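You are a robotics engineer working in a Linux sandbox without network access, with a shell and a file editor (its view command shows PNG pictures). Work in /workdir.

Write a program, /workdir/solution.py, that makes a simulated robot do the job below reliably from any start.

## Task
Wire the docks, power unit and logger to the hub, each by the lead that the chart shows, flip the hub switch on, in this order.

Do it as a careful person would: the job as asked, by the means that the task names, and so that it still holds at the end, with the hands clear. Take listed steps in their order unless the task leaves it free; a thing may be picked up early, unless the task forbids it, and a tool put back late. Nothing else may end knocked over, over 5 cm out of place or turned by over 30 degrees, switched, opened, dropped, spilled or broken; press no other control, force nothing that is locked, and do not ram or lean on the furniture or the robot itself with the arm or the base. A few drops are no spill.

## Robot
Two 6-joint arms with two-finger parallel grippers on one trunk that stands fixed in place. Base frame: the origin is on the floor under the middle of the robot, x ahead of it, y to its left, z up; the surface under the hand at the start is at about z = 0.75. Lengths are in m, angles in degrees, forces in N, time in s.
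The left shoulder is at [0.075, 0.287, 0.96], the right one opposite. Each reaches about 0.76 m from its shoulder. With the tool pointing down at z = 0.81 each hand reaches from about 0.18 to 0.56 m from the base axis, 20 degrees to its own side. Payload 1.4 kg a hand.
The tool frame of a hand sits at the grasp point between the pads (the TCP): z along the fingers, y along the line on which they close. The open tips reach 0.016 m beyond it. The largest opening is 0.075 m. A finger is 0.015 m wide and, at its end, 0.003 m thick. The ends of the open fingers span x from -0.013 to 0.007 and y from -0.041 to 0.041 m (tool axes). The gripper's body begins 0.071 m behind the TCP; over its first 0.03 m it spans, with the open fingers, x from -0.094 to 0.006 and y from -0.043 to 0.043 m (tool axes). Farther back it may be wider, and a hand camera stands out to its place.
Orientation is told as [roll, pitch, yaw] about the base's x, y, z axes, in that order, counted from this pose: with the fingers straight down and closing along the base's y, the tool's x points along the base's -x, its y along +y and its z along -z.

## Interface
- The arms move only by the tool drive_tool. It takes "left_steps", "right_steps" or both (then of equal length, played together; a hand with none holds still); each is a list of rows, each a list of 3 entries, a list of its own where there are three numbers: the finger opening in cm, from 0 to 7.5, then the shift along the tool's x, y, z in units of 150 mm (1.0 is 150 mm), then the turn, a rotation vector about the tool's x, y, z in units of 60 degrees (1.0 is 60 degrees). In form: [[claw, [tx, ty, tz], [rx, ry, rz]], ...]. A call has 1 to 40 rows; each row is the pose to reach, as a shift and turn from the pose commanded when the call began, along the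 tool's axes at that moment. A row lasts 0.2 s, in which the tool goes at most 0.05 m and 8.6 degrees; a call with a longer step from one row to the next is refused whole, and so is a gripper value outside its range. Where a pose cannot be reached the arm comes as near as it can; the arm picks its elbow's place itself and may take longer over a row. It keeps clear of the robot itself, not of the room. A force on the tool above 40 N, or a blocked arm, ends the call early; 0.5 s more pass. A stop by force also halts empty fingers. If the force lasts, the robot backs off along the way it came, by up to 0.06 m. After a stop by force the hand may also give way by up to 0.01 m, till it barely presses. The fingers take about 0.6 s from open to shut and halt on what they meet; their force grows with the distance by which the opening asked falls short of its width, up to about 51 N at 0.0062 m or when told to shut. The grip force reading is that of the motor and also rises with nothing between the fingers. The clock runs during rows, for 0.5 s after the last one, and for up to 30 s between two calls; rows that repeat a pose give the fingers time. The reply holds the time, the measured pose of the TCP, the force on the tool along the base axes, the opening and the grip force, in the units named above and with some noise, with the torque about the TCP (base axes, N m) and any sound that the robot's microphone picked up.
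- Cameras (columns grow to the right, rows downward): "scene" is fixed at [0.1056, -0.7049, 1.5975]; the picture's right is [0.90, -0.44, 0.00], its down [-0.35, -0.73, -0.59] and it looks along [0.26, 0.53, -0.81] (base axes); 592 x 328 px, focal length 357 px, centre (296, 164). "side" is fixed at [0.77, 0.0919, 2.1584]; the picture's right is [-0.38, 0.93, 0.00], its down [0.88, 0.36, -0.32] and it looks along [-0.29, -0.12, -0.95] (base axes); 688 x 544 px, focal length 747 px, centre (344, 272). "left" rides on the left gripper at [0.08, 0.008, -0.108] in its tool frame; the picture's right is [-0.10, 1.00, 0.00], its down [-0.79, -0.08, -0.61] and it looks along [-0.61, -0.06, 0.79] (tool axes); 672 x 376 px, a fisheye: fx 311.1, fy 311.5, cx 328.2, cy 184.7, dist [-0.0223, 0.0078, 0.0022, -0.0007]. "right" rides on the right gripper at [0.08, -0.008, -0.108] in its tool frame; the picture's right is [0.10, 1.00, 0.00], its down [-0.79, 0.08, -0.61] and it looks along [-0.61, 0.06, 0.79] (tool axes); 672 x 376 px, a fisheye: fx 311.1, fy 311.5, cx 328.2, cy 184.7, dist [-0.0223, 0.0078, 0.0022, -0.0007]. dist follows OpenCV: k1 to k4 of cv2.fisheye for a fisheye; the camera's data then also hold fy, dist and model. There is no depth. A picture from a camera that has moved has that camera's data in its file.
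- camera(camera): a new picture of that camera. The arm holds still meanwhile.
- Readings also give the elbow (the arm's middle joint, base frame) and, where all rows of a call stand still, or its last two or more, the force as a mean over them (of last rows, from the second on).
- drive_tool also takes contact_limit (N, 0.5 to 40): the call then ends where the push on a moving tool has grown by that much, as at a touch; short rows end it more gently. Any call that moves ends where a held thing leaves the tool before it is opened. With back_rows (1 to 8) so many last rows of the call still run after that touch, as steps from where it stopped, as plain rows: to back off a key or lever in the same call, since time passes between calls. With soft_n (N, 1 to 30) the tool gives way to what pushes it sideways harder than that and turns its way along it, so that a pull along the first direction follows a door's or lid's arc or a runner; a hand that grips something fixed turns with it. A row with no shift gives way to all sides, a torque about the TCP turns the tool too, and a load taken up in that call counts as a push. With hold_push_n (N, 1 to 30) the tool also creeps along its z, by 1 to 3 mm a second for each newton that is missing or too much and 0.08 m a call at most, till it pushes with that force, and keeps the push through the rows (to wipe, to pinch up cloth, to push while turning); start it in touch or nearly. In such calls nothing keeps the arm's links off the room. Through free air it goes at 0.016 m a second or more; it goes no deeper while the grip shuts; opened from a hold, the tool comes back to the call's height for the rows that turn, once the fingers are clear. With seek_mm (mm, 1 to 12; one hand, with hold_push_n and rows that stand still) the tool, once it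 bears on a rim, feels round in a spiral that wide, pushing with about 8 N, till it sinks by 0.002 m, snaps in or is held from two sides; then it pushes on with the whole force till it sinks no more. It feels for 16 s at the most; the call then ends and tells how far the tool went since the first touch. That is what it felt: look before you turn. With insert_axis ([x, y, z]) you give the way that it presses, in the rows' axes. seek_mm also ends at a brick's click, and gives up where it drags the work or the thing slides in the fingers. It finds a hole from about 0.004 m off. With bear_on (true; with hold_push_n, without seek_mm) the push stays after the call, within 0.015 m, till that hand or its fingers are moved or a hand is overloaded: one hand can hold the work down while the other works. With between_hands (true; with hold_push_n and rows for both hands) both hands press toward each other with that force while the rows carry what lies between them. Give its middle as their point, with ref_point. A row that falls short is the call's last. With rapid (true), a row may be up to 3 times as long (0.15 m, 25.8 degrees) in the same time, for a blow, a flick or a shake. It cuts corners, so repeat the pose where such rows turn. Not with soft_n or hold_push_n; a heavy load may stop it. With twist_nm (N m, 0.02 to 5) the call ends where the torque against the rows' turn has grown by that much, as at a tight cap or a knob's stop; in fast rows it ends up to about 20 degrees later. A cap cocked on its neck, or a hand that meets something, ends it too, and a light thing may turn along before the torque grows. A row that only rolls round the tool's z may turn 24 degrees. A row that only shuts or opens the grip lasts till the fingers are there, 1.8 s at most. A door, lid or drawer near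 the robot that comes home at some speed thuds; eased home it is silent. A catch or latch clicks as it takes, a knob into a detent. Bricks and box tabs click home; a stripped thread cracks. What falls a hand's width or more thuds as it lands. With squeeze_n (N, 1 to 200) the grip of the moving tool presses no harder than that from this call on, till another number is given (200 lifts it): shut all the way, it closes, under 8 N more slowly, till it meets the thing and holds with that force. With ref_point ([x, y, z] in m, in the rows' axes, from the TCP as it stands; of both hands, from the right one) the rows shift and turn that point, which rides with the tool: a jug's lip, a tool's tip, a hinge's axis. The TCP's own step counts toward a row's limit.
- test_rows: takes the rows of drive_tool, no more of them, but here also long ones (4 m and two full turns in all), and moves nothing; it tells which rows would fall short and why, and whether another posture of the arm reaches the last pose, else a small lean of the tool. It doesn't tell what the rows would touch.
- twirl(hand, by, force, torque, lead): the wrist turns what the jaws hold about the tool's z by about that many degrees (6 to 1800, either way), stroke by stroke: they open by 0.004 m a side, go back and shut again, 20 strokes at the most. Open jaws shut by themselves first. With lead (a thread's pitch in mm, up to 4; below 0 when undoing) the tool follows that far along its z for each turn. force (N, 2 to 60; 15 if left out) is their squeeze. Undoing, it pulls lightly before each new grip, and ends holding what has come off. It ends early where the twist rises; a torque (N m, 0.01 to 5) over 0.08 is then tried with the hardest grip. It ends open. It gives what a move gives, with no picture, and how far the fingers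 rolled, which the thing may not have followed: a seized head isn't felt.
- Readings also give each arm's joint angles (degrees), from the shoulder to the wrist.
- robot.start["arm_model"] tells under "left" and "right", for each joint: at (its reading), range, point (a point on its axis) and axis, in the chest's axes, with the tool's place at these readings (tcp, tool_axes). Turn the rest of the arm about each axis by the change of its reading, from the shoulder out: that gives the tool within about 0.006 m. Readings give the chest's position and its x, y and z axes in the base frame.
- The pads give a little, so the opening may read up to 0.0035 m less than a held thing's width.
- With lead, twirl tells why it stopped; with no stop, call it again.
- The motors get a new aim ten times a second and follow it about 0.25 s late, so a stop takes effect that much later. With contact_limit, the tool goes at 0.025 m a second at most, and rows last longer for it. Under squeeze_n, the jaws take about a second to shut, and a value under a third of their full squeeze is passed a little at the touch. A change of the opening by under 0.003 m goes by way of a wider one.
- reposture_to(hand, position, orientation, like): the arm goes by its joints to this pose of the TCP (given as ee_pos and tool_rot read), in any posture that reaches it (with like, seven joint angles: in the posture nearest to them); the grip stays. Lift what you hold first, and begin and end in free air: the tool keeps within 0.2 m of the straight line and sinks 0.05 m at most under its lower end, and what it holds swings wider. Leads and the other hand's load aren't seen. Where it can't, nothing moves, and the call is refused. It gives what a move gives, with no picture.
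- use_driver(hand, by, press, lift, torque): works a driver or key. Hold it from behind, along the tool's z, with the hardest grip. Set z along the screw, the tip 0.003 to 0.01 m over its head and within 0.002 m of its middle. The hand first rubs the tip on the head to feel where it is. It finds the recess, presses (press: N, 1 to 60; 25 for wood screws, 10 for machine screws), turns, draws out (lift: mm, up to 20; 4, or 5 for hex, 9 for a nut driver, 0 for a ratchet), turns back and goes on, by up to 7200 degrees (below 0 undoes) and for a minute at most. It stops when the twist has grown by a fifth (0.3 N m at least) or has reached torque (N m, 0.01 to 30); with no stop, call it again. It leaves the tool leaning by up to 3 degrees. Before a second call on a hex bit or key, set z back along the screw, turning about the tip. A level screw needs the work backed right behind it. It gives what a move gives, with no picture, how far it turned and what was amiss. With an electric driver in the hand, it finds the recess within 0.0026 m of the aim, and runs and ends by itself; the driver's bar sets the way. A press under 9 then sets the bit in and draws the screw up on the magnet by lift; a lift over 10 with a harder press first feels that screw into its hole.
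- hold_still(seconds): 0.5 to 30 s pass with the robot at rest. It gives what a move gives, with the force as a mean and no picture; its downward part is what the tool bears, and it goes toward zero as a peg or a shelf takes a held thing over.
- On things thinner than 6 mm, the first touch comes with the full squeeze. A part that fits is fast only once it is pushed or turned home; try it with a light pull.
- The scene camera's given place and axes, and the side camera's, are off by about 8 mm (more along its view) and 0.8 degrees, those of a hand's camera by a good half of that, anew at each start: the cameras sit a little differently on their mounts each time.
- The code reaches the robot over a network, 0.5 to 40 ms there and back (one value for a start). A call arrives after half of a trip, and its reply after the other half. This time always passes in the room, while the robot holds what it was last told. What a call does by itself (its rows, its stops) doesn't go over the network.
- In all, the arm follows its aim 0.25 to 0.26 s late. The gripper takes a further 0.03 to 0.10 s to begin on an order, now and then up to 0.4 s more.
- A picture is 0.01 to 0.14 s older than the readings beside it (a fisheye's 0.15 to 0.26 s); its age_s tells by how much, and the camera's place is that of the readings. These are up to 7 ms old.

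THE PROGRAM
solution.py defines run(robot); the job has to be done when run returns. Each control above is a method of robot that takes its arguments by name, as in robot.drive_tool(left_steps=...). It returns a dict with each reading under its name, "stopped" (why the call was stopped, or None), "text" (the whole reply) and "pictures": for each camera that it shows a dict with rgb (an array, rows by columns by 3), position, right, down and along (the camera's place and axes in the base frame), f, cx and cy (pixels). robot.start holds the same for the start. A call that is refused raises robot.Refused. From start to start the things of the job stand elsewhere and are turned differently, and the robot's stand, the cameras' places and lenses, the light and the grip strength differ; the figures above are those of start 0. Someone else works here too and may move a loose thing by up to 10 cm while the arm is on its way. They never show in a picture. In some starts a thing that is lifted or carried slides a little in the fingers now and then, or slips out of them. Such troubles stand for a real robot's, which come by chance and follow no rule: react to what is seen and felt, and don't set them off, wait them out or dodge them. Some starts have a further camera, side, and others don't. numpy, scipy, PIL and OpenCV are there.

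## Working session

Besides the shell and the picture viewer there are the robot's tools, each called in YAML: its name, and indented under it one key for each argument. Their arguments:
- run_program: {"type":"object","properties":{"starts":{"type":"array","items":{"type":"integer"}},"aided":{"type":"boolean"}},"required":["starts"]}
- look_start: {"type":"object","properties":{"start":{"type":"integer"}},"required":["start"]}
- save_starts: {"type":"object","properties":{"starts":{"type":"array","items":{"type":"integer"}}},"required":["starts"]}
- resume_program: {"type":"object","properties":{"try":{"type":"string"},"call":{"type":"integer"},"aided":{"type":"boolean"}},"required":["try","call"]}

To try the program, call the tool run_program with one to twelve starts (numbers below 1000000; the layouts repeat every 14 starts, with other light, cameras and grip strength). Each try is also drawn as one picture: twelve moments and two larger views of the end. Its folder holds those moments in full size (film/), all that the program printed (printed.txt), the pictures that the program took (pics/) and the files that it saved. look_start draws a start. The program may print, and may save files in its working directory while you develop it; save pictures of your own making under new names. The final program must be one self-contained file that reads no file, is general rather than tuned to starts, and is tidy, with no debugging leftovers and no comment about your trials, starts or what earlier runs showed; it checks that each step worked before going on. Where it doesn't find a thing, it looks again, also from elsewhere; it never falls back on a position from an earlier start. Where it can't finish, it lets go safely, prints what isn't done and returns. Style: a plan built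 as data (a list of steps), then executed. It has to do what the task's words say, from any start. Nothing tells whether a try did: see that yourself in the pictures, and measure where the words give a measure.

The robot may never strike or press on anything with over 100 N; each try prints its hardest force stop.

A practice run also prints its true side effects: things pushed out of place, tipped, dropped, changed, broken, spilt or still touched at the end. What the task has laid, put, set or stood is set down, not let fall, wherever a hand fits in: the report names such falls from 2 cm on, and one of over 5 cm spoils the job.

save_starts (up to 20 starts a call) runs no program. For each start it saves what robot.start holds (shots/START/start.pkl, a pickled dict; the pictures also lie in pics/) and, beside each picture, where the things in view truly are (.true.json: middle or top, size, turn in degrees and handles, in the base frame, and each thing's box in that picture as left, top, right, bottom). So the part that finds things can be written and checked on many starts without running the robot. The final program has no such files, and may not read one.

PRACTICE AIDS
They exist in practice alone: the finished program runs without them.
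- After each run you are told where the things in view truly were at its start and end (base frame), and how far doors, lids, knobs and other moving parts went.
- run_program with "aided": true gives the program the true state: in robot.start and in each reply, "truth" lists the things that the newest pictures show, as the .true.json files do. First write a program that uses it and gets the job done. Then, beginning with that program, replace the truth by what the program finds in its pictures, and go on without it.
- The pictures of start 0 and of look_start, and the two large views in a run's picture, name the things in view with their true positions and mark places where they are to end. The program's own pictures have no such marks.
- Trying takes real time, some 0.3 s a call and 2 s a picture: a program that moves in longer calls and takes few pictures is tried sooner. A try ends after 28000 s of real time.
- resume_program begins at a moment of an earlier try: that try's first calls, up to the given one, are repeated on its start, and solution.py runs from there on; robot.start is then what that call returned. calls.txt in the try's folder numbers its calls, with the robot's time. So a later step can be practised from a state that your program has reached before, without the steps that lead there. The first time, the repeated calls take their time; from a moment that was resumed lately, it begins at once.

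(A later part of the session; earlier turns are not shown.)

```bash
cd /workdir; sed -n 1,400p src/g_job.py
```

```text
# ---------------------------------------------------------------- the job

LEARNING_POSES = [(-0.09, 0.06, 0.18, 0, 12), (-0.04, 0.12, 0.13, -20, 10), (-0.05, 0.1, 0.1, 0, 30),
                  (-0.03, 0.05, 0.09, -40, 35), (0, 0.1, 0.1, -70, 25), (-0.02, 0.05, 0.1, 20, 35),
                  (-0.12, 0.05, 0.12, -10, 15)]
FLEX = 0.00035  # how far the arm yields unseen for each newton that it presses with
# For each try at a socket: the way along which the tip first pushes leads aside, how wide it feels round, the hardest press.
TRIES = [(None, 0.004, 14), (None, 0.006, 14), (X, 0.005, 18), (Y, 0.007, 22), (-X, 0.006, 22)]
PAD_GIVE = 0.001
LEAST_FILL = {**dict.fromkeys(DOCK_Y, 0.2), "black": 0.5, "white": -0.45}
LEAST_SHARPNESS = 0.41


def from_above(sights):
    return -6 * sights[:, 2]


def staleness(sights, used):
    """How much these lines of sight resemble those that were used."""
    return sum(np.exp(-(degrees_between(sights, sight) / 25) ** 2) for sight in used)


def pinched(plug, pose, gap):
    """Where the pads bring a plug that was at this pose in the hand, and which of its axes they close along."""
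    near_metal = (pose.inv() @ PAD)[2] > -0.01  # there a gap that fits the wrong side means that only the metal is held
    misfit = np.abs(gap + PAD_GIVE - plug.size) + (np.abs(pose.R[1, :2]) < 0.45) * (1 if near_metal else 0.0003)
    if misfit.min() > 0.0018:
        raise Trouble(f"the fingers are {1000 * gap:.1f} mm apart, which does not fit the plug")
    side, along = misfit.argmin(), unit(pose.z * [1, 0, 1])
    across = np.copysign(1, pose.R[1, side]) * Y
    return Pose.from_axes(pose @ MIDDLE * [1, 0, 1] + BODY / 2 * along, np.cross(across, along) if side else across, along), side


class Job:
    """The steps of the plan.

    ends lists the plugs that belong into sockets so far. seated holds, for each socket that is done,
    its load and the plug's pose.
    """

    def __init__(self, robot):
        self.rig, self.planner = Rig(robot), None
        self.arms, self.ends, self.seated, self.arches = self.rig.arms, [], {}, {}

    @property
    def holder(self):
        return next((arm for arm in self.arms.values() if arm.load), None)

    def calibrate(self):
        """Lets each hand find the devices from many sides, which tells where the hand truly is."""
        for arm in self.arms.values():
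            arm.rest()
        for hand, arm in self.arms.items():
            side, pictures = SIDE[hand], []
            arm.model.terms[18:21] = arm.other.model.terms[18:21]
            for x, y, z, yaw, lean in takewhile(lambda _: len(arm.model.sightings) < ENOUGH_SIGHTINGS, LEARNING_POSES * 2):
                tools = Pose([x, side * y, z], tool_axes(side * yaw, lean)).shifted(np.linspace(0, -0.12, 9)[:, None] * X)
                with suppress(Trouble):
                    arm.travel(tools[np.minimum(arm.model.room(tools), 6).argmax()])
                pictures.append(arm.look())
                note(hand, pictures[-1].quality, tw(pictures[-1].pose.minus(pictures[-1].guess)))  #D
            for y in (0.05, 0.3):
                arm.travel(arm.viewpoint(np.array([-0.16, side * y, 0]), 0.3, from_above, alone=True)[1])
                pictures.append(arm.look())
            if len(arm.model.sightings) < ENOUGH_SIGHTINGS:
                raise Trouble(f"the {hand} camera did not find the devices")
            arm.model.learn_tips(pictures, arm.gap)
            note(hand, len(arm.model.sightings), mm(arm.model.terms[:3]), np.degrees(arm.model.terms[3:12]).round(1), mm(arm.model.terms[18:21]))  #D
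            arm.opening = 0.025
            arm.rest()
        self.planner = Planner(self.rig)

    def look_at(self, target, distance, liking):
        options = [(*arm.viewpoint(target, distance, liking, alone=True), arm) for arm in self.arms.values()]
        _, tool, arm = min(options, key=lambda option: option[0] + 0.5 * option[2].resting)
        if tool is None:
            raise Trouble("no hand can get a view of that place")
        arm.other.rest()
        arm.travel(tool)
        return arm.look()

    def find(self, load, leniency):
        """Looks for the loose plug, first where it is expected; returns its pose and pictures of it."""
        places = [spot for spot in SURVEY if not load.fast or norm(spot - load.far) < CORD + 0.05]
        for spot in [load.spot, *sorted(places, key=lambda spot: norm(spot - load.spot))]:
            above = self.look_at(spot + 0.03 * Z, 0.27, from_above)
            found = search_plugs(load.plug, load.colour, [above], load.may_lie_at, 4)
            note('search', load.colour, mm(spot), above.quality, [(round(s), mm(p @ MIDDLE).round().tolist()) for s, p in found])  #D
            for score, guess in found[:2]:
                if score > (8 if load.colour == "white" else 20) and load.may_lie_at(guess @ MIDDLE):
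                    pose, pictures = self.inspect(load, guess, above, leniency)
                    if pictures:
                        return pose, [above, *pictures]
                    load.strike(guess @ MIDDLE, 2)
                    load.strike(pose @ MIDDLE, 3)
        load.strikes = NOWHERE
        raise Lost(f"the {load.colour} lead's {load.plug.name} plug was not found")

    def trace(self, load, pose, pictures):
        """Notes the course of a lead that stands in a socket and has its loose plug at this pose."""
        if load.fast:
            self.rig.lead = trace_lead(slack_lead(pose @ CORD_END, -pose.z, load.far, Z), load.colour, pictures)[3:]

    def inspect(self, load, pose, above, leniency):
        """Takes a close look at what may be the plug. Returns its pose, and two pictures if it is."""
        ray, pictures, convincing, spurned = unit(pose @ MIDDLE - above.pose.p), [above], None, []
        kinds = (USB_A, USB_C) if load.colour in DOCK_Y and not load.fast else (load.plug,)
        least_fill = LEAST_FILL[load.colour] - 3 * leniency
        pose = pose.shifted(ray * max((pose @ MIDDLE)[2] - 0.015, 0) / max(-ray[2], 0.3))
        self.trace(load, pose, pictures)

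        def framed(picture):
            return picture.sees(picture.project(pose @ (1.3 * load.plug.corners)), norm(pose.p - picture.pose.p) - 0.02).mean() > 0.84

        def aslant(sights):
            apart = sum(np.minimum(degrees_between(sights, pose.p - picture.pose.p), 40) / 12 for picture in pictures + spurned)
            steep = np.minimum(-sights[:, 2], 0.65 if pictures else 1)
            return apart + 5 * steep - 1.5 * np.abs(sights @ pose.z) - np.maximum(sights[:, 1], 0)

        def along_ray(spots):
            return load.may_lie_at(spots) & (norm(np.cross(spots - above.pose.p, ray)) < 0.025)

        for _ in range(3):
            pictures = [picture for picture in pictures if framed(picture)][-1:]
            pictures.append(self.look_at(pose @ MIDDLE, 0.2, aslant))
            starts = [pose] + [pose for _, pose in search_plugs(load.plug, load.colour, pictures, along_ray, 1)]
            views = [View(picture, load.colour, starts[-1] @ MIDDLE) for picture in pictures]
            fits = [(*fit_resting(plug, views, starts), plug) for plug in kinds]
            pose, _, plug = max(fits, key=lambda fit: fit[1])
            fill, sharpness = np.transpose([view.agreement(plug, pose) for view in views])
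            note('inspect', plug.name, desc(pose), [round(f[1]) for f in fits], np.round([fill, sharpness], 2).T.tolist(), pictures[-1].quality)  #D
            show('inspect', views, plug, pose, starts[-1])  #D
            if not load.may_lie_at(pose @ MIDDLE):
                break
            if framed(pictures[-1]) and (fill[-1] < least_fill or sharpness[-1] < LEAST_SHARPNESS - leniency):
                if convincing is None:
                    break
                pose, convincing, spurned = convincing, None, [pictures.pop()]
            elif framed(pictures[-1]) and sharpness[-1] > 0.57:
                convincing = pose
            if sum(map(framed, pictures)) == 2 and fill[0] > least_fill - 0.4 and sharpness[0] > LEAST_SHARPNESS - 0.07 - leniency:
                return pose, pictures if plug is load.plug else None
        return pose, None

    def pick(self, load, leniency):
        plug = load.plug
        pose, pictures = self.find(load, leniency)
        load.twist, load.far = 0.0, load.far if load.fast else None
        load.follow(pose)
        load.socket = max(load.sockets, key=lambda socket: norm(SOCKETS[socket] - load.far))
        self.trace(load, pose, pictures)
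        move = self.planner.plan(load, pose, pictures=pictures[1:])
        if not move:
            raise Lost(f"the {load.colour} plug lies where no hand can take it")
        arm, grip = move["arm"], pose.inv() @ move["tool"]
        arm.other.rest()
        arm.opening = move["width"] + move["play"]
        arm.travel(above_table(move["tool"], arm.opening).backed(STAND_OFF))
        arm.failures.append((arm.model.joints(move["tool"]), 25))
        load.strike(pose @ MIDDLE, 1)
        views = [View(picture, load.colour, pose @ MIDDLE, slack=slack)
                 for picture, slack in zip([*pictures[1:], arm.look()], (0.0015, 0.001, 0.0003))]
        pose = fit_plug(plug, views, pose, [0.0015, 0.0015, 0.0015, 4, 4, 8], resting(plug))[0]
        fill, sharpness = views[-1].agreement(plug, pose)
        note('pregrasp', desc(pose), np.round([fill, sharpness], 2), 'grip slant', degrees_between(grip.z, Z).round(), mm(grip @ PAD), mm(arm.opening), 'roll', np.degrees(np.arcsin((pose @ grip).y[2])).round())  #D
        show('pregrasp', views, plug, pose, pose)  #D
        if fill < LEAST_FILL[load.colour] - 0.5 or sharpness < LEAST_SHARPNESS - 0.1 - leniency:
            raise Trouble(f"the {load.colour} plug is no longer where it was")
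        wide, tool = (above_table(pose @ grip, opening) for opening in (arm.opening, move["width"] + SNUG))
        arm.settle(wide.backed(0.015), 0.0015, tries=3)
        arm.settle(wide.backed(0.004), 0.0015, 0.5, tries=1)
        if norm(wide.p - tool.p) > 0.0008:
            arm.drive([arm.model.joints(wide) + arm.sag])
            arm.grip(move["width"] + SNUG)
        if (tool @ FINGERTIP)[2] < 0.008:
            arm.drive([arm.pressing(tool.backed(-0.002), FINGERTIP, -force * Z) + arm.sag for force in (0, 1, 2)])
        else:
            arm.settle(tool, shake=0.5, tries=1)
        note('at grasp', tw(arm.pose.minus(tool)))  #D
        gap = arm.grip(0)
        note('gap', mm(gap))  #D
        load.pose, arm.load = pinched(plug, tool.inv() @ pose, gap)[0], load
        load.doubt, load.suspect, load.moves, load.strikes = 2.2, False, 0, load.strikes[:-1]
        arm.failures.pop()
        arm.slide(tool.backed(STAND_OFF))

    def fit_in_hand(self, arm, views, may_turn):
        """The plug's pose in the hand. It seldom slides and hardly ever turns, so these need strong evidence."""
        load, fits = arm.load, []
        guess, side = pinched(load.plug, load.pose, arm.gap)
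        cases = [(guess, 0.001 * load.doubt, 1.6 * load.doubt, 0), (guess, 0.0045, 3, 12)]
        cases += [(guess, 0.005, 18, 18), (guess, 0.005, 18, 18), (guess @ END_FOR_END, 0.003, 12, 30)] * may_turn
        for start, slide, turn, handicap in cases:
            loose = np.arange(3) != side
            pose, score = fit_plug(load.plug, views, start, np.concatenate([np.where(loose, slide, 0.0004), np.where(loose, 1.5, turn)]))
            fits.append((score - handicap * (len(views) / 2) ** 0.5, pose))
        pose = max(fits, key=lambda fit: fit[0])[1]
        agreement = np.array([view.agreement(load.plug, pose) for view in views[-2:]])  #D
        note('measure', arm.hand, mm(arm.gap), mm(pose @ MIDDLE - load.pose @ MIDDLE), np.degrees(pose.minus(load.pose)[3:]).round(1), 'slant', degrees_between(pose.z, Z).round(), [round(f[0]) for f in fits], agreement.round(2).tolist(), [v.picture.quality for v in views[-2:]])  #D
        show('measure', views[-2:], load.plug, pose, guess)  #D
        return pose

    def measure(self, arm, sights=None):
        """Finds how the plug sits in the hand, by both hands' cameras, and returns their pictures.

        sights is given where the other hand watches from the side. Only then can a turn be told,
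        and a great change is looked at from a second side before it is believed.
        """
        load, views = arm.load, []
        while True:
            pictures = [arm.look(), arm.other.look()]
            views += [View(picture, load.colour, load.pose @ MIDDLE, pictures[0].tool, slack, in_hand=True)
                      for picture, slack in zip(pictures, (0.0003, 0.0013))]
            pose = self.fit_in_hand(arm, views, may_turn=sights is not None)
            if sights is None or len(views) > 2 or pose.angle_to(load.pose) < 10 and norm(pose.p - load.pose.p) < 0.005:
                load.pose, load.doubt = pose, 1
                return pictures
            self.watch(arm, sights)

    def locate(self, load, pictures, slacks):
        """Where the plug in hand is on the bench, by the pictures that measured it."""
        pose = pictures[0].tool @ load.pose
        views = [View(picture, load.colour, pose @ MIDDLE, slack=slack, in_hand=True) for picture, slack in zip(pictures, slacks)]
        return fit_plug(load.plug, views, pose, [0.0012, 0.0012, 0.0012, 1, 1, 1])[0]

    def hand_over(self, giver, step):
        load, taker, grips = giver.load, giver.other, step["grips"]
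        plug, width = load.plug, float(grip_gap(load.plug, grips[0]))
        tool = step["place"] @ load.pose.inv()
        if giver.nearness(giver.model.joints(tool)) > 1 + giver.nearness(giver.model.joints(tool), alone=True):
            taker.rest()
        giver.travel(tool)
        taker.opening = width + PLAY
        taker.travel((giver.pose @ load.pose @ grips[step["station"]]).backed(STAND_OFF))
        pictures = self.measure(giver)
        pose, load.suspect = self.locate(load, pictures, (0.001, 0.0001)), True
        costs = squeeze(hands_apart(plug, load.pose.inv(), grips)) + step["onward"]
        note('handover', costs.round(1), step['station'])  #D
        if not costs.min() < step["onward"][step["station"]] + 12:
            raise Trouble("there is no room on the plug for the other hand")
        grip = grips[costs.argmin()]
        tool = taker.pose @ pictures[1].tool.inv() @ pose @ grip
        taker.failures.append((taker.model.joints(tool), 25))
        taker.settle(tool.backed(0.025), 0.0012, tries=3)
        taker.settle(tool, 0.001, 0.5, tries=2)
        glance(self.rig, 'meet')  #D
        taken = pinched(plug, grip.inv(), taker.grip(0))[0]
        note('taken', mm(taker.gap), tw(taker.pose.minus(tool)))  #D
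        taker.failures.pop()
        leaving = giver.pose.backed(STAND_OFF)
        load.pose, load.doubt, load.suspect = taken, 1.7, False
        giver.load, taker.load = None, load
        giver.grip(giver.gap + PLAY)
        giver.slide(leaving)
        self.measure(taker)
        giver.back_off()

    def in_plain_view(self, colour, points, sights):
        """For each line of sight, the share of the points that are not hidden and have nothing of this colour behind them."""
        alike = self.rig.boxes[[colour in paints for paints in self.rig.paints]]
        return 1 - np.mean([hidden(point - 0.012 * sights, point - sights, self.rig.boxes)
                            | hidden(point + 0.015 * sights, point + sights, alike) for point in points], 0)

    def watch(self, arm, sights):
        """Lets the other hand look from the side at the plug in this one, along a new line of sight that is added to sights."""
        load, watcher = arm.load, arm.other
        points = arm.pose @ load.pose @ np.outer([0.01, -0.002, -0.014], Z)
        leads = np.vstack([self.rig.lead[3:], self.rig.cords])

        def sideways(lines):
            crossed = np.exp(-(degrees_between(lines[:, None], points[1] - leads).min(1) / 12) ** 2)
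            return (4 * np.minimum(np.abs(lines @ arm.pose.y), 0.8) - 6 * np.maximum(np.abs(lines[:, 2] + 0.42) - 0.15, 0)
                    + 3 * self.in_plain_view(load.colour, points, lines) - 2 * staleness(lines, sights) - crossed)

        cost, tool = watcher.viewpoint(points[0], 0.225, sideways, alone=False)
        note('watch', round(cost, 1), 'twist', round(load.twist), unit(points[0] - tool @ LENS).round(2), watcher.risk(watcher.model.joints(tool)).round(1))  #D
        if tool is None:
            raise Trouble("the other hand cannot get a view of the plug")
        watcher.travel(tool)
        sights.append(points[0] - tool @ LENS)
        glance(self.rig, 'hover')  #D

    def aim_at(self, arm, seat, sights):
        """Measures the plug against its socket. Returns the tool's pose with the tip at the mouth, and the tip in the tool's frame."""
        load = arm.load
        for _ in range(3):
            before, pictures = load.pose, self.measure(arm, sights)
            corners = pictures[0].tool @ load.pose @ load.plug.corners
            slacks = [0.0002 if centre_on_mouth(picture, load.socket, corners) else slack
                      for picture, slack in zip(pictures, (0.0004, 0.0008))]
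            carried = arm.pose.inv() @ self.locate(load, pictures, slacks)
            tool, tip = seat.backed(load.plug.tip[2]) @ carried.inv(), carried @ load.plug.tip
            note('aim', slacks, *[getattr(p, 'mouth', None) for p in pictures], 'refit', mm(arm.pose @ tip - pictures[0].tool @ load.pose @ load.plug.tip), 'off', mm(arm.pose @ tip - seat.p))  #D
            if before.angle_to(load.pose) < 6:
                break
            if self.planner.seating(arm, load.plug, seat, Pose.join([load.pose.inv()])) > 12:
                raise Trouble(f"the {load.colour} plug has turned in the fingers")
            arm.settle(tool.shifted(0.012 * Z), point=tip, tries=1)
        return tool, tip

    def insert(self, arm, seat):
        load, sights = arm.load, []
        tool = seat.backed(load.plug.tip[2]) @ load.pose.inv()
        descent = arm.model.joints(tool.shifted([0.05 * Z, 0 * Z]))
        if (arm.nearness(descent) - arm.nearness(descent, alone=True)).max() > 1:
            arm.other.rest()
        arm.travel(tool.shifted(0.045 * Z))
        arm.settle(tool.shifted(0.012 * Z), tries=1)
        for attempt, (sweep, width, hardest) in enumerate(TRIES):
            if attempt % 2 == 0:
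                self.watch(arm, sights)
            tool, tip = self.aim_at(arm, seat, sights)
            if sweep is not None:
                way = tool.shifted([0.012 * (Z - sweep), 0.002 * Z - 0.012 * sweep, 0.002 * Z + 0.012 * sweep])
                arm.drive(arm.model.joints(way) + arm.sag, 0.006)
            if self.press(arm, tool, tip, width, hardest):
                return self.let_go(arm, seat)
            arm.settle(tool.shifted(0.01 * Z), point=tip, tries=1)
        arm.failures.append((arm.q, 25))
        raise Trouble(f"the {load.colour} plug did not go into the socket {load.socket}")

    def press(self, arm, tool, tip, width, hardest):
        """Presses the plug's tip down from this pose. Returns whether it snapped in.

        If need be the tip feels round for the socket. A plug that jams on its way in is let align itself
        in a light grip, and is then rocked.
        """
        load, length = arm.load, arm.load.plug.tip[2]

        def pushing(depth, force, aside=0 * X, tilt=0 * X):
            pose = tool.turned(spin(tilt), tip).shifted(width * aside - depth * Z)
            return arm.pressing(pose, tip, 1.5 * aside - force * Z) + arm.sag

        def sunk(force):
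            way = tool @ tip - arm.pose @ tip
            return way[2] - FLEX * force if norm(way[:2]) < 0.0035 + width else -1

        def home(way):
            said = arm.drive(way + [pushing(0.005, 4), pushing(0.006, 6)], pressing=True)
            note(name, mm(arm.pose @ tip - tool @ tip), 'snap' in said, arm.reading('force'))  #D
            for force in range(10, hardest + 1, 4):
                if "snap" in said or "blocked" in said or sunk(force - 4) < (-0.0005 if force == 10 else 0.0005):
                    break
                said = arm.drive([pushing(length, force)] * 2, pressing=True)
                note('home', force, mm(arm.pose @ tip - tool @ tip), 'snap' in said, arm.reading('force'))  #D
            return "snap" in said

        radii = np.concatenate([np.linspace(0.3, 1.1, round(4200 * width)), [0.6, 0.3]])
        spiral = about(Z, RANDOM.uniform(0, 360) + 51.0 * np.arange(len(radii))) @ X * radii[:, None]
        straight = [pushing(depth, force) for depth, force in ((0, 0), (0.002, 0), (0.003, 1), (0.004, 2))]
        arm.settle(tool.shifted(0.003 * Z), 0.0007, point=tip)
        name = 'press'  #D
        if home(straight):
            return True
        name = 'wiggle'  #D
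        if home([pushing(0.004, 2, aside) for aside in spiral]):
            return True
        arm.drive([pushing(0.005, 2)] * 2, pressing=True)
        note('relaxed', mm(sunk(2)))  #D
        if sunk(2) > 0.002:
            arm.drive([arm.q + arm.sag] * 2)
            arm.grip(0, rows=5, squeeze_n=3)
            arm.grip(0, rows=5, squeeze_n=200)
            tilts = 0.07 * about(Z, 60.0 * np.arange(12)) @ X + 0.04 * np.cos(2.4 * np.arange(12))[:, None] * Z
            said = arm.drive([pushing(0.7 * length, 6)] + [pushing(length, 11, tilt=tilt) for tilt in tilts], pressing=True)
            note('rocked', mm(arm.pose @ tip - tool @ tip), 'snap' in said, mm(arm.gap))  #D
            name = 'again'  #D
            if "snap" in said or home([]):
                return True
        show('missed', [View(a.look(), arm.load.colour, tool @ tip) for a in (arm, arm.other)], arm.load.plug, arm.pose @ arm.load.pose, tool)  #D
        load.doubt = 2
        arm.drive(straight[1::-1] + [pushing(-0.005, -2)])
        return False

    def let_go(self, arm, seat):
        """Leaves the plug in its socket."""
        load = arm.load
        load.follow(seat)
        self.seated[load.socket], arm.load = (load, seat), None
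        if load.fast:
            self.arches[load.colour], self.rig.lead = self.rig.lead[::2], NOWHERE
        self.note_obstacles()
        self.release(arm)
        glance(self.rig, 'done')  #D

    @staticmethod
    def release(arm):
        """Stops pressing, opens the fingers and draws them out."""
        arm.drive([arm.q + arm.sag] * 2)
        leaving = arm.pose.backed(0.04)
        arm.grip(arm.gap + 0.01)
        arm.slide(leaving)
        if arm.nearness(arm.model.joints(leaving.backed(0.1))) > 1:
            arm.other.rest()
        arm.back_off()

    def note_obstacles(self):
        rig, plugs = self.rig, self.seated.values()
        rig.boxes = np.vstack([FIXTURES] + [[*seat.p[:2] - load.plug.size / 2, 0, *seat.p[:2] + load.plug.size / 2, seat.p[2] - CORD_END[2]]
                                            for load, seat in plugs])
```

```bash
cd /workdir; sed -n 401,760p src/g_job.py; cat src/dbg.py
```

```text
        rig.paints = FIXTURE_PAINT + [[load.colour] for load, _ in plugs]
        rig.cords = np.vstack([NOWHERE, *self.arches.values()])
        rig.spans = np.array([rig.spans[0]] + [[seat @ CORD_END for load, seat in plugs if load.colour == colour] for colour in self.arches])

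    def forget(self, socket):
        """Notes that this socket is empty again."""
        self.arches.pop(self.seated.pop(socket)[0].colour, None)
        self.note_obstacles()

    def take_seated(self, socket):
        """Grips the plug in this socket, in such a way that it can be pressed home. Returns the arm, or None if no plug is there."""
        (load, seat), grips = self.seated[socket], self.planner.grips
        costs = {arm: self.planner.seating(arm, load.plug, seat, grips) + weakness(load.plug, grips) for arm in self.arms.values()}
        arm = min(costs, key=lambda arm: costs[arm].min())
        if not np.isfinite(costs[arm].min()):
            raise Trouble(f"no hand can take the plug in the socket {socket}")
        grip = grips[np.unravel_index(costs[arm].argmin(), costs[arm].shape)]
        tool = seat @ grip
        note('unplug', socket, arm.hand, round(costs[arm].min(), 1))  #D
        arm.other.rest()
        arm.opening = float(grip_gap(load.plug, grip)) + PLAY
        arm.travel(tool.backed(STAND_OFF))
        arm.failures.append((arm.model.joints(tool), 25))
        show('take', [View(arm.look(), load.colour, seat.p)], load.plug, seat, seat)  #D
        arm.look()
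        arm.settle(tool.backed(0.025), 0.0012, tries=3)
        arm.settle(tool, 0.001, 0.5, tries=2)
        note('gap in socket', mm(arm.grip(0)))  #D
        if arm.grip(0) < 0.002:
            self.release(arm)
            return None
        pinched(load.plug, grip.inv(), arm.gap)
        arm.failures.pop()
        return arm

    def unplug(self, socket):
        """Takes a plug out of its socket again, and returns it as a load."""
        (seated, seat), arm, pops = self.seated[socket], self.take_seated(socket), self.rig.pops
        load = Load(self.rig, seated.colour, seated.plug, [socket])
        if arm:
            tool = arm.model.tool(arm.aim_q - arm.sag)
            arm.drive([arm.pressing(tool.shifted(height * Z), PAD, force * Z) + arm.sag
                       for height, force in ((0.001, 3), (0.003, 6), (0.006, 8), (0.012, 8), (0.025, 6), (0.04, 0))])
            glance(self.rig, 'unplugged')  #D
            if self.rig.pops == pops and arm.gap < 0.002:
                raise Trouble(f"the fingers slid off the plug in the socket {socket}")
            self.rig.pops = max(self.rig.pops - 1, pops)
        self.forget(socket)
        load.spot, load.far, load.handled = seat.p * [1, 1, 0], seated.far, True
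        if arm:
            load.pose, arm.load = pinched(load.plug, tool.inv() @ seat, arm.gap)[0], load
            self.lay_out(arm)
        return load

    def lay_out(self, arm):
        """Lifts the lead until it hangs, so that its far end comes down in the open, well away from the socket."""
        load, socket = arm.load, SOCKETS[arm.load.socket]
        aside = np.sqrt(0.24 ** 2 - (socket[0] + 0.14) ** 2)
        far = min((np.array([-0.14, socket[1] + side * aside, 0]) for side in (1, -1)),
                  key=lambda far: norm(far - load.far) + (abs(far[1]) > 0.33))
        turns = Rotation.random(4000, random_state=RANDOM).as_matrix()
        plugs = Pose(far + 0.3 * Z + 0.06 * turns[..., 2], turns)
        tools = plugs @ load.pose.inv()
        costs = (self.planner.hold_cost(arm, tools) + 3 * np.maximum(-plugs.z[:, 2], 0) + 2 * tools.z[:, 2]
                 - 2 * plugs.z @ unit(socket - far) + 0.005 * np.abs(arm.model.joints(tools) - arm.q).max(-1))
        note('lay out', mm(load.far), mm(far), round(costs.min(), 1), plugs.z[costs.argmin()].round(2))  #D
        if np.isfinite(costs.min()):
            arm.other.rest()
            arm.travel(tools[costs.argmin()])
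            self.rig.call("hold_still", seconds=1.5)
            glance(self.rig, 'hanging')  #D
            load.far, load.twist = far, 0.0

    def lay_down(self, arm):
        """Sets the plug down in front of the hub, so that a loose lead lies straight and well within the table's edge."""
        load, count = arm.load, 3000
        tools = Pose(RANDOM.uniform([-0.17, -0.3, 0], [-0.09, 0.3, 0], (count, 3)),
                     tool_axes(RANDOM.uniform(-180, 180, count), RANDOM.uniform(-35, 50, count)))
        tools = above_table(tools.shifted((0.007 - (tools @ load.pose @ load.plug.corners)[..., 2].min(1))[:, None] * Z), arm.gap + PLAY)
        plugs = tools @ load.pose
        costs = (self.planner.hold_cost_near(arm, tools, arm.gap + PLAY) + load.strain(plugs.shifted(0.04 * Z))
                 + 3 * np.abs(plugs.z[:, 2]) + 2 * dot(plugs.z, unit(load.far - plugs.p)) + 5 * norm(tools.p - arm.pose.p))
        if not load.fast:
            tails = plugs @ (-CORD * Z)
            costs += 5 * norm(tails - load.far) + 60 * norm(np.maximum(np.abs(tails[:, :2] + [0.12, 0]) - [0.04, 0.42], 0))
        tool = tools[costs.argmin()]
        note('lay down', desc(plugs[costs.argmin()]), round(costs.min(), 1))  #D
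        if not np.isfinite(costs.min()):
            raise Trouble(f"there is no place to set the {load.colour} plug down")
        arm.other.rest()
        arm.travel(tool.backed(STAND_OFF))
        arm.slide(tool)
        arm.load = None
        arm.grip(arm.gap + PLAY)
        arm.slide(tool.backed(STAND_OFF))

    def get_clear(self):
        """After trouble: opens the empty hands, and takes both away from what they are near."""
        for arm in sorted(self.arms.values(), key=lambda arm: arm.load is not None):
            if arm.load and arm.grip(0) < 0.001:
                arm.load = None
            if not arm.load and arm.opening < 0.005:
                arm.grip(min(max(arm.gap + PLAY, 0.02), OPEN))
            ways = [arm.pose.backed(0.05), arm.pose.shifted(0.04 * Z), arm.pose.backed(0.02)][bool(arm.load):]
            for way in ways if arm.nearness(arm.q) > 3 else []:
                with suppress(Trouble):
                    if arm.model.room(way) > 1:
                        arm.slide(way)
                        break

    def empty_hands(self):
        """Sets down what a hand holds."""
        for _ in range(3):
            self.get_clear()
            with suppress(Trouble):
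                return self.holder and self.lay_down(self.holder)

    def advance(self, arm, setbacks):
        """Takes the plug in hand one move nearer to its socket. One that sits badly is set down, to be picked up anew."""
        load = arm.load
        fits = np.abs(arm.gap + PAD_GIVE - load.plug.size).min() < 0.0018 and load.moves < 9 and setbacks < 4
        load.moves += 1
        if fits and load.suspect:
            load.suspect, load.doubt, sights = False, 2, []
            self.watch(arm, sights)
            self.measure(arm, sights)
        move = fits and self.planner.plan(load, arm.pose @ load.pose, arm)
        if not move:
            self.lay_down(arm)
        elif move["passes"]:
            self.hand_over(arm, move["passes"][0])
        else:
            self.insert(arm, move["seat"])

    def plug_in(self, load, leniency):
        """Brings one end of a lead into its socket, trying again after trouble."""
        setbacks = picks = searches = 0
        while load.socket not in self.seated:
            if setbacks > 7 or not self.holder and (picks == 5 or searches > (not load.fast)):
                raise Trouble(f"the {load.colour} plug did not get into the socket {load.socket}")
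            try:
                if self.holder:
                    self.advance(self.holder, setbacks)
                    continue
                setbacks, picks = 0, picks + 1
                self.pick(load, leniency + 0.05 * searches)
                way = load.far - SOCKETS[load.socket]
                if not load.fast and (load.handled or norm(way) < 0.17 or way[0] > 0):
                    self.lay_out(self.holder)
                load.handled = True
            except Trouble as trouble:
                note('TROUBLE', trouble)  #D
                glance(self.rig, 'trouble')  #D
                self.get_clear()
                setbacks, searches = setbacks + 1, searches + isinstance(trouble, Lost)

    def sureness(self, socket):
        """How well a plug is seen in this socket: above zero it seems to be there."""
        (load, seat), seen, sharpness = self.seated[socket], [], []
        points = seat.p + np.array([[0.004], [0.014], [0.024]]) * Z

        def plainly(sights):
            return (4 * self.in_plain_view(load.colour, points, sights) - 5 * np.maximum(-sights[:, 2] - 0.6, 0)
                    - 3 * staleness(sights, seen))

        while len(seen) < 2 and not np.sum(sharpness) > 0.6:
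            picture = self.look_at(points[1], 0.22, plainly)
            seen.append(points[1] - picture.pose.p)
            view = View(picture, load.colour, points[1] + 0.02 * unit(-seen[-1]))
            sharpness.append(view.agreement(load.plug, seat)[1])
            note('seated?', socket, np.round(sharpness, 2), np.round(view.agreement(load.plug, seat)[0], 2))  #D
            show('sure', [view], load.plug, seat, seat)  #D
        return np.mean(sharpness) - (0.37 if load.colour == "white" else 0.45)

    def press_home(self, socket):
        """Grips the plug in this socket and presses it. Returns whether it had come out, or was loose."""
        arm = self.take_seated(socket)
        if not arm:
            self.forget(socket)
            return True
        tool = arm.model.tool(arm.aim_q - arm.sag)
        said = arm.drive([arm.pressing(tool.shifted(-0.00025 * force * Z), PAD, -force * Z) + arm.sag
                          for force in (3, 6, 10, 13, 13, 13)], pressing=True)
        self.release(arm)
        return "snap" in said

    def check_plugs(self):
        """Accounts for the plugs that were heard to come out, by trying the doubtful ones: ill seen, small, or near the noise."""
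        sureness = {socket: self.sureness(socket) - 0.1 * (load.plug is USB_C) + 0.8 * min(norm(seat.p - self.rig.popped_at), 0.25)
                    for socket, (load, seat) in self.seated.items() if self.rig.pops}
        note('sureness', {s: round(v, 2) for s, v in sureness.items()}) if sureness else 0  #D
        for socket in sorted(sureness, key=sureness.get)[:self.rig.pops + 5]:
            try:
                if self.rig.pops and self.press_home(socket):
                    self.rig.pops -= 1
            except Trouble as trouble:
                note('TROUBLE', trouble)  #D
                self.get_clear()
                if self.sureness(socket) < -0.03:
                    self.forget(socket)
                    self.rig.pops -= 1
        self.rig.pops = 0

    def next_load(self, undone, failures):
        """The plug to see to next. After every other failure that is the lead's other one, even if it is in its socket."""
        ends = [end for end in undone if end[0] == undone[0][0]]
        colour, plug, _ = ends[failures % len(ends)]
        load = Load(self.rig, colour, plug, [socket for _, kind, socket in ends if kind is plug])
        for socket, (mate, seat) in self.seated.items():
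            if mate.colour == colour and failures % 2:
                return self.unplug(socket)
            if mate.colour == colour:
                load.spot, load.far, load.fast = (SOCKETS[load.socket] if mate.fast else mate.far) * [1, 1, 0], seat @ CORD_END, True
        load.handled = failures > 0
        return load

    def wire(self, colour, *ends):
        """Joins two sockets by a lead."""
        self.ends += [(colour, plug, socket) for plug, socket in ends]
        self.mend()

    def mend(self):
        """Puts in every plug that is due and is not in its socket, including those that come out meanwhile."""
        failures = 0
        for _ in range(16):
            try:
                self.check_plugs()
                undone = [end for end in self.ends if end[2] not in self.seated]
                if not undone:
                    return
                note('-----', *[getattr(a, 'name', a) for a in undone[0]], failures > 0)  #D
                self.plug_in(self.next_load(undone, failures), 0.04 * (failures > 1))
                failures = 0
                for arm in self.arms.values():
                    arm.failures.clear()
                save_state(self)  #D
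            except Trouble as trouble:
                note('STUCK', trouble)  #D
                failures += 1
                self.empty_hands()
                if self.holder or failures > 5:
                    raise
        raise Trouble("plugs keep coming out")

    def find_knob(self, seen):
        """The middle of the top of the switch's knob. seen lists the lines of sight along which it was hidden."""
        target = KNOB_ON - KNOB_TRAVEL / 2
        picture = self.look_at(target, 0.2, lambda sights: 4 * sights @ [0.5, 0, -0.85] - 3 * staleness(sights, seen))
        spots = KNOB_ON + 0.001 * np.array([[x, y, 0] for x in range(-19, 7) for y in range(-4, 5)])
        inside = RANDOM.uniform([-0.0065, -0.007, -0.013], [0.0065, 0.007, 0], (400, 3))
        match = picture.sample(picture.project(spots[:, None] + inside), picture.likeness("orange")).mean(1)
        note('knob', mm(spots[match.argmax()]), match.max().round(2), picture.quality)  #D
        if match.max() < 0.45 - 0.06 * len(seen):
            seen.append(target - picture.pose.p)
            raise Trouble("the switch was not seen")
        return spots[match.argmax()]

    def slide_knob(self, knob, way, force):
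        """Takes the knob between two fingers and slides it this far along x."""
        turns = tool_axes(RANDOM.uniform(-12, 12, 300), RANDOM.uniform(25, 50, 300))
        tools, opening = Pose(knob + 0.001 * Z - turns @ PAD, turns), KNOB[4] - KNOB[1] + 0.01
        costs = {arm: self.planner.hold_cost_near(arm, tools, opening) + np.abs(tools.y[:, 0]) * 20
                 + arm.crowding(arm.model.joints(tools.shifted(way * X))) for arm in self.arms.values()}
        arm = min(costs, key=lambda arm: costs[arm].min())
        tool = tools[costs[arm].argmin()]
        note('slide', arm.hand, costs[arm].min().round(1), tool.z.round(2))  #D
        if not np.isfinite(costs[arm].min()):
            raise Trouble("no hand can get at the switch")
        arm.other.rest()
        arm.opening = opening
        arm.travel(tool.backed(STAND_OFF))
        arm.settle(tool.backed(0.02), 0.0015, tries=3)
        arm.settle(tool, 0.0015, 0.5, tries=2)
        if arm.grip(0) < 0.008:
            raise Trouble("the fingers missed the switch")
        ahead = np.sign(way) * X
        arm.drive([arm.pressing(tool.shifted(share * (way * X + 0.002 * ahead)), PAD, share ** 0.5 * force * ahead) + arm.sag
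                   for share in (0.1, 0.25, 0.4, 0.55, 0.7, 0.85, 1, 1)], pressing=True)
        note('slid', mm(arm.gap), tw(arm.pose.minus(tool)), arm.reading('force'))  #D
        glance(self.rig, 'switch')  #D
        self.release(arm)

    def set_switch(self, goal):
        """Slides the knob until it is seen at this end of its travel."""
        slides, seen = 0, []
        while slides < 5 and len(seen) < 5:
            try:
                knob = self.find_knob(seen)
                way = goal[0] - knob[0]
                if way * np.sign(goal[0] - KNOB_ON[0] + KNOB_TRAVEL[0] / 2) < (0.0018 if slides < 2 else 0.0035):
                    return
                slides += 1
                self.slide_knob(knob, way, 2 + 2 * slides)
            except Trouble as trouble:
                note('TROUBLE', trouble)  #D
                self.get_clear()
        raise Trouble("the switch could not be set")

    def switch_on(self):
        """Ends with the switch on and the hands clear. If that pulls a plug out, it is put back with the switch off."""
        for _ in range(3):
            self.withdraw()
            self.mend()
            self.set_switch(KNOB_ON)
            self.withdraw()
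            if not self.rig.pops:
                return
            self.set_switch(KNOB_ON - KNOB_TRAVEL)
        raise Trouble("plugs keep coming out")

    def withdraw(self):
        """Takes both hands, empty, out of the way."""
        self.empty_hands()
        for arm in [*self.arms.values()] * 3:
            with suppress(Trouble):
                arm.rest()

    def let_go_safely(self):
        """Ends a job that cannot be finished: sets down or lets go of what is held, and withdraws."""
        with suppress(Trouble):
            self.empty_hands()
            if self.holder:
                self.holder.grip(OPEN / 2)
                self.holder.load = None
            self.withdraw()


PLAN = [
    ("calibrate",),
    ("wire", "yellow", (USB_A, "2"), (USB_C, "yellow dock")),
    ("wire", "green", (USB_A, "3"), (USB_C, "green dock")),
    ("wire", "red", (USB_A, "1"), (USB_C, "red dock")),
    ("wire", "blue", (USB_A, "4"), (USB_C, "blue dock")),
    ("wire", "black", (BARREL, "POWER"), (BARREL, "power unit")),
    ("wire", "white", (USB_B, "DATA"), (USB_B, "logger")),
    ("switch_on",),
]


def run(robot):
    job = Job(robot)
    for index, (step, *arguments) in enumerate(PLAN):
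        try:
            getattr(job, step)(*arguments)
        except Trouble as trouble:
            job.let_go_safely()
            print(f"Stopped: {trouble}. Not done:", ", ".join(" ".join(left[:2]) for left in PLAN[index:]))
            print("Sockets still empty:", ", ".join(socket for socket in SOCKETS if socket not in job.seated) or "none")
            return
    print("All six leads snapped in at both ends, and the switch is on.")
# ---- development aids
import pickle, os, time, glob, traceback
np.set_printoptions(precision=4,suppress=True,linewidth=250)
cv2.setNumThreads(1)
COUNT=[0]; T0=time.time(); GLANCE=[True]; SHOWS=[0]
_call=Rig.call
def _logged(self,name,**a):
    if COUNT[0]>3300: raise SystemExit
    r=_call(self,name,**a); COUNT[0]+=1
    if not isinstance(self.robot,Fake):
        with open('log.pkl','ab') as f: pickle.dump((COUNT[0],name,a,{k:v for k,v in r.items() if k!='pictures' or name=='camera'}),f)
        if name=='test_rows' and 'short' in r['text']: note('   test:',extra(r)[:160])
        if name!='camera' and name!='test_rows' and extra(r).strip(' |'): note('   robot:',extra(r)[:300])
    return r
Rig.call=_logged
class Fake:
    Refused=KeyError
    def __init__(s,start): s.start=pickle.load(open(f'/workdir/shots/{start}/start.pkl','rb')) if isinstance(start,int) else start
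    def camera(s,camera): return s.next
def extra(r): return ' | '.join(l for l in r['text'].split('\n') if not l.startswith(('left_','right_','chest','clock','stops so far')) and 'joints allow' not in l)
def mm(v): return np.round(np.asarray(v,float)*1000,1)
def tw(v): return f'{mm(v[:3])}mm {np.round(np.degrees(v[3:]),1)}deg'
def desc(P): return f'{mm(P@MIDDLE)} yaw {np.degrees(np.arctan2(-P.z[0],P.z[1])):.1f} dip {-np.degrees(np.arcsin(P.z[2])):.1f} roll {np.degrees(np.arcsin(P.x[2])):.1f}'
def note(*a):
    with open('notes.txt','a') as f: print(f'[{COUNT[0]} {time.time()-T0:.0f}s]',*[str(x).replace('np.float64','').replace('np.float32','').replace('np.int64','') for x in a],file=f)
def draw_plug(im,pic,cam,plug,pose,sc=1,off=(0,0),col=(0,255,255)):
    eye=pose.inv()@cam.p
    for (a,b,n1,n2),cr in zip(plug.edges,plug.crease):
        f1,f2=(eye-a)@n1>0,(eye-a)@n2>0
        if f1!=f2 or (f1 and cr):
            px=(pic.project(pose@np.array([a,b]),cam)-off+.5)*sc-.5
            cv2.line(im,*[tuple(np.rint(p*8).astype(int).tolist()) for p in px],col,1,cv2.LINE_AA,3)
def crop_plug(pic,cam,plug,pose,half=55,sc=2,raw=False):
    c=np.rint(pic.project(pose@MIDDLE,cam)).astype(int).clip(-50,750); off=c-half
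    im=cv2.warpAffine(pic.rgb[...,::-1],np.float32([[sc,0,(-off[0]+.5)*sc-.5],[0,sc,(-off[1]+.5)*sc-.5]]),(2*half*sc,)*2,flags=cv2.INTER_CUBIC)
    if not raw: draw_plug(im,pic,cam,plug,pose,sc,off,(255,0,255))
    return im
_vinit=View.__init__
def _vi(self,picture,colour,place,origin=Pose(),slack=0.0007,in_hand=False):
    _vinit(self,picture,colour,place,origin,slack,in_hand); self.args=(colour,place,(np.array(origin.p),np.array(origin.R)),slack)
View.__init__=_vi
_pinit=Picture.__init__
def _pi(self,data): _pinit(self,data); self.data={k:v for k,v in data.items()}
Picture.__init__=_pi
def show(name,views,plug,pose,guess):
    os.makedirs('show',exist_ok=True); SHOWS[0]+=1; P=lambda p:(np.array(p.p),np.array(p.R))
    pickle.dump(([(v.picture.data,P(v.picture.pose),v.picture.depth.astype(np.float16),v.picture.behind[v.args[0]],v.args) for v in views],plug.name,P(pose),P(guess)),open(f'show/{COUNT[0]:04d}_{SHOWS[0]:03d}_{name}.pkl','wb'))
    im=np.hstack([crop_plug(v.picture,v.camera,plug,pose) for v in views])
    cv2.putText(im,f'{COUNT[0]} {name}',(2,12),0,0.45,(255,255,255),1); cv2.imwrite(f'show/{COUNT[0]:04d}_{SHOWS[0]:03d}_{name}.png',im)
def glance(rig,name):
    if not GLANCE[0]: return
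    os.makedirs('glance',exist_ok=True)
    im=rig.call('camera',camera='scene')['pictures']['scene']['rgb'][...,::-1].copy()
    cv2.putText(im,f'{COUNT[0]} {name}',(2,12),0,0.45,(0,255,255),1); cv2.imwrite(f'glance/{COUNT[0]:04d}_{name}.png',im)
def job_state(job):
    rig=job.rig; P=lambda p:(np.array(p.p),np.array(p.R))
    return dict(arms={h:(a.model.terms,a.model.covariance,[(q,*P(c),w) for q,c,w in a.model.sightings],P(a.model.mount),P(a.aim),a.opening,a.model.tips,a.resting) for h,a in rig.arms.items()},
        lead=rig.lead,arches=job.arches,readings={k:v for k,v in rig.readings.items() if k not in('pictures','truth')},
        seated={s:(l.colour,l.plug.name,l.far,P(seat),l.fast) for s,(l,seat) in job.seated.items()})
def save_state(job):
    job.rig.call('hold_still',seconds=0.5); pickle.dump(job_state(job),open(f'state_{len(job.seated)}_{COUNT[0]}.pkl','wb'))
    if len(job.seated)>=UNTIL[0]: raise SystemExit
PLUGS={p.name:p for p in (USB_A,USB_B,USB_C,BARREL)}
UNTIL=[99]
def restore(job,name,planner=True):
    d=pickle.load(open(name,'rb')); rig=job.rig
    for h,(t,c,s,mount,aim,op,tips,resting) in d['arms'].items():
        a=rig.arms[h]; a.aim,a.opening,a.resting=Pose(*aim),op,resting
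        m=a.model=Calibration(h,Pose(*mount)); m.terms,m.covariance,m.tips=t,c,tips
        m.sightings=[(q,Pose(cp,cR),w) for q,cp,cR,w in s]
    rig.readings.update(d['readings'])
    if planner: job.planner=Planner(rig)
    rig.lead,job.arches=d.get('lead',NOWHERE),d.get('arches',{})
    for s,(c,n,far,seat,*fast) in d['seated'].items():
        l=Load(rig,c,PLUGS[n],[s]); l.far=far; l.fast=bool(fast and fast[0]); job.seated[s]=l,Pose(*seat)
    job.note_obstacles()
def develop(robot,steps=range(99),resume=None,until=99):
    job=Job(robot); UNTIL[0]=until
    if resume:
        f=glob.glob(f'/workdir/runs/{resume[0]}/state_*_{resume[1]}.pkl')[0]; restore(job,f); COUNT[0]=resume[1]
    for k in steps:
        if k>=len(PLAN): break
        step,*arguments=PLAN[k]; note('=====',k,step,*arguments[:1])
        try:
            getattr(job,step)(*arguments)
            if k==0: save_state(job)
        except SystemExit: break
        except Exception as e:
            note('FAILED',traceback.format_exc()[-1200:] if not isinstance(e,Trouble) else e); print('failed at',k,e); glance(job.rig,'failed'); job.rig.lead=NOWHERE
            job.ends=[e for e in job.ends if e[2] in job.seated]
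            try: job.empty_hands()
            except Exception as e: note('FAILED again',e)
        if job.holder: break
    import resource; print('seated',len(job.seated),'calls',COUNT[0],'time',round(time.time()-T0),'cpu',round(time.process_time()),'MB',resource.getrusage(0).ru_maxrss//1024)
_jinit=Job.__init__
def _ji(self,robot):
    if 'left' not in robot.start.get('pictures',{}): robot.start['pictures']=Fake(0).start['pictures']
    _jinit(self,robot)
Job.__init__=_ji
```

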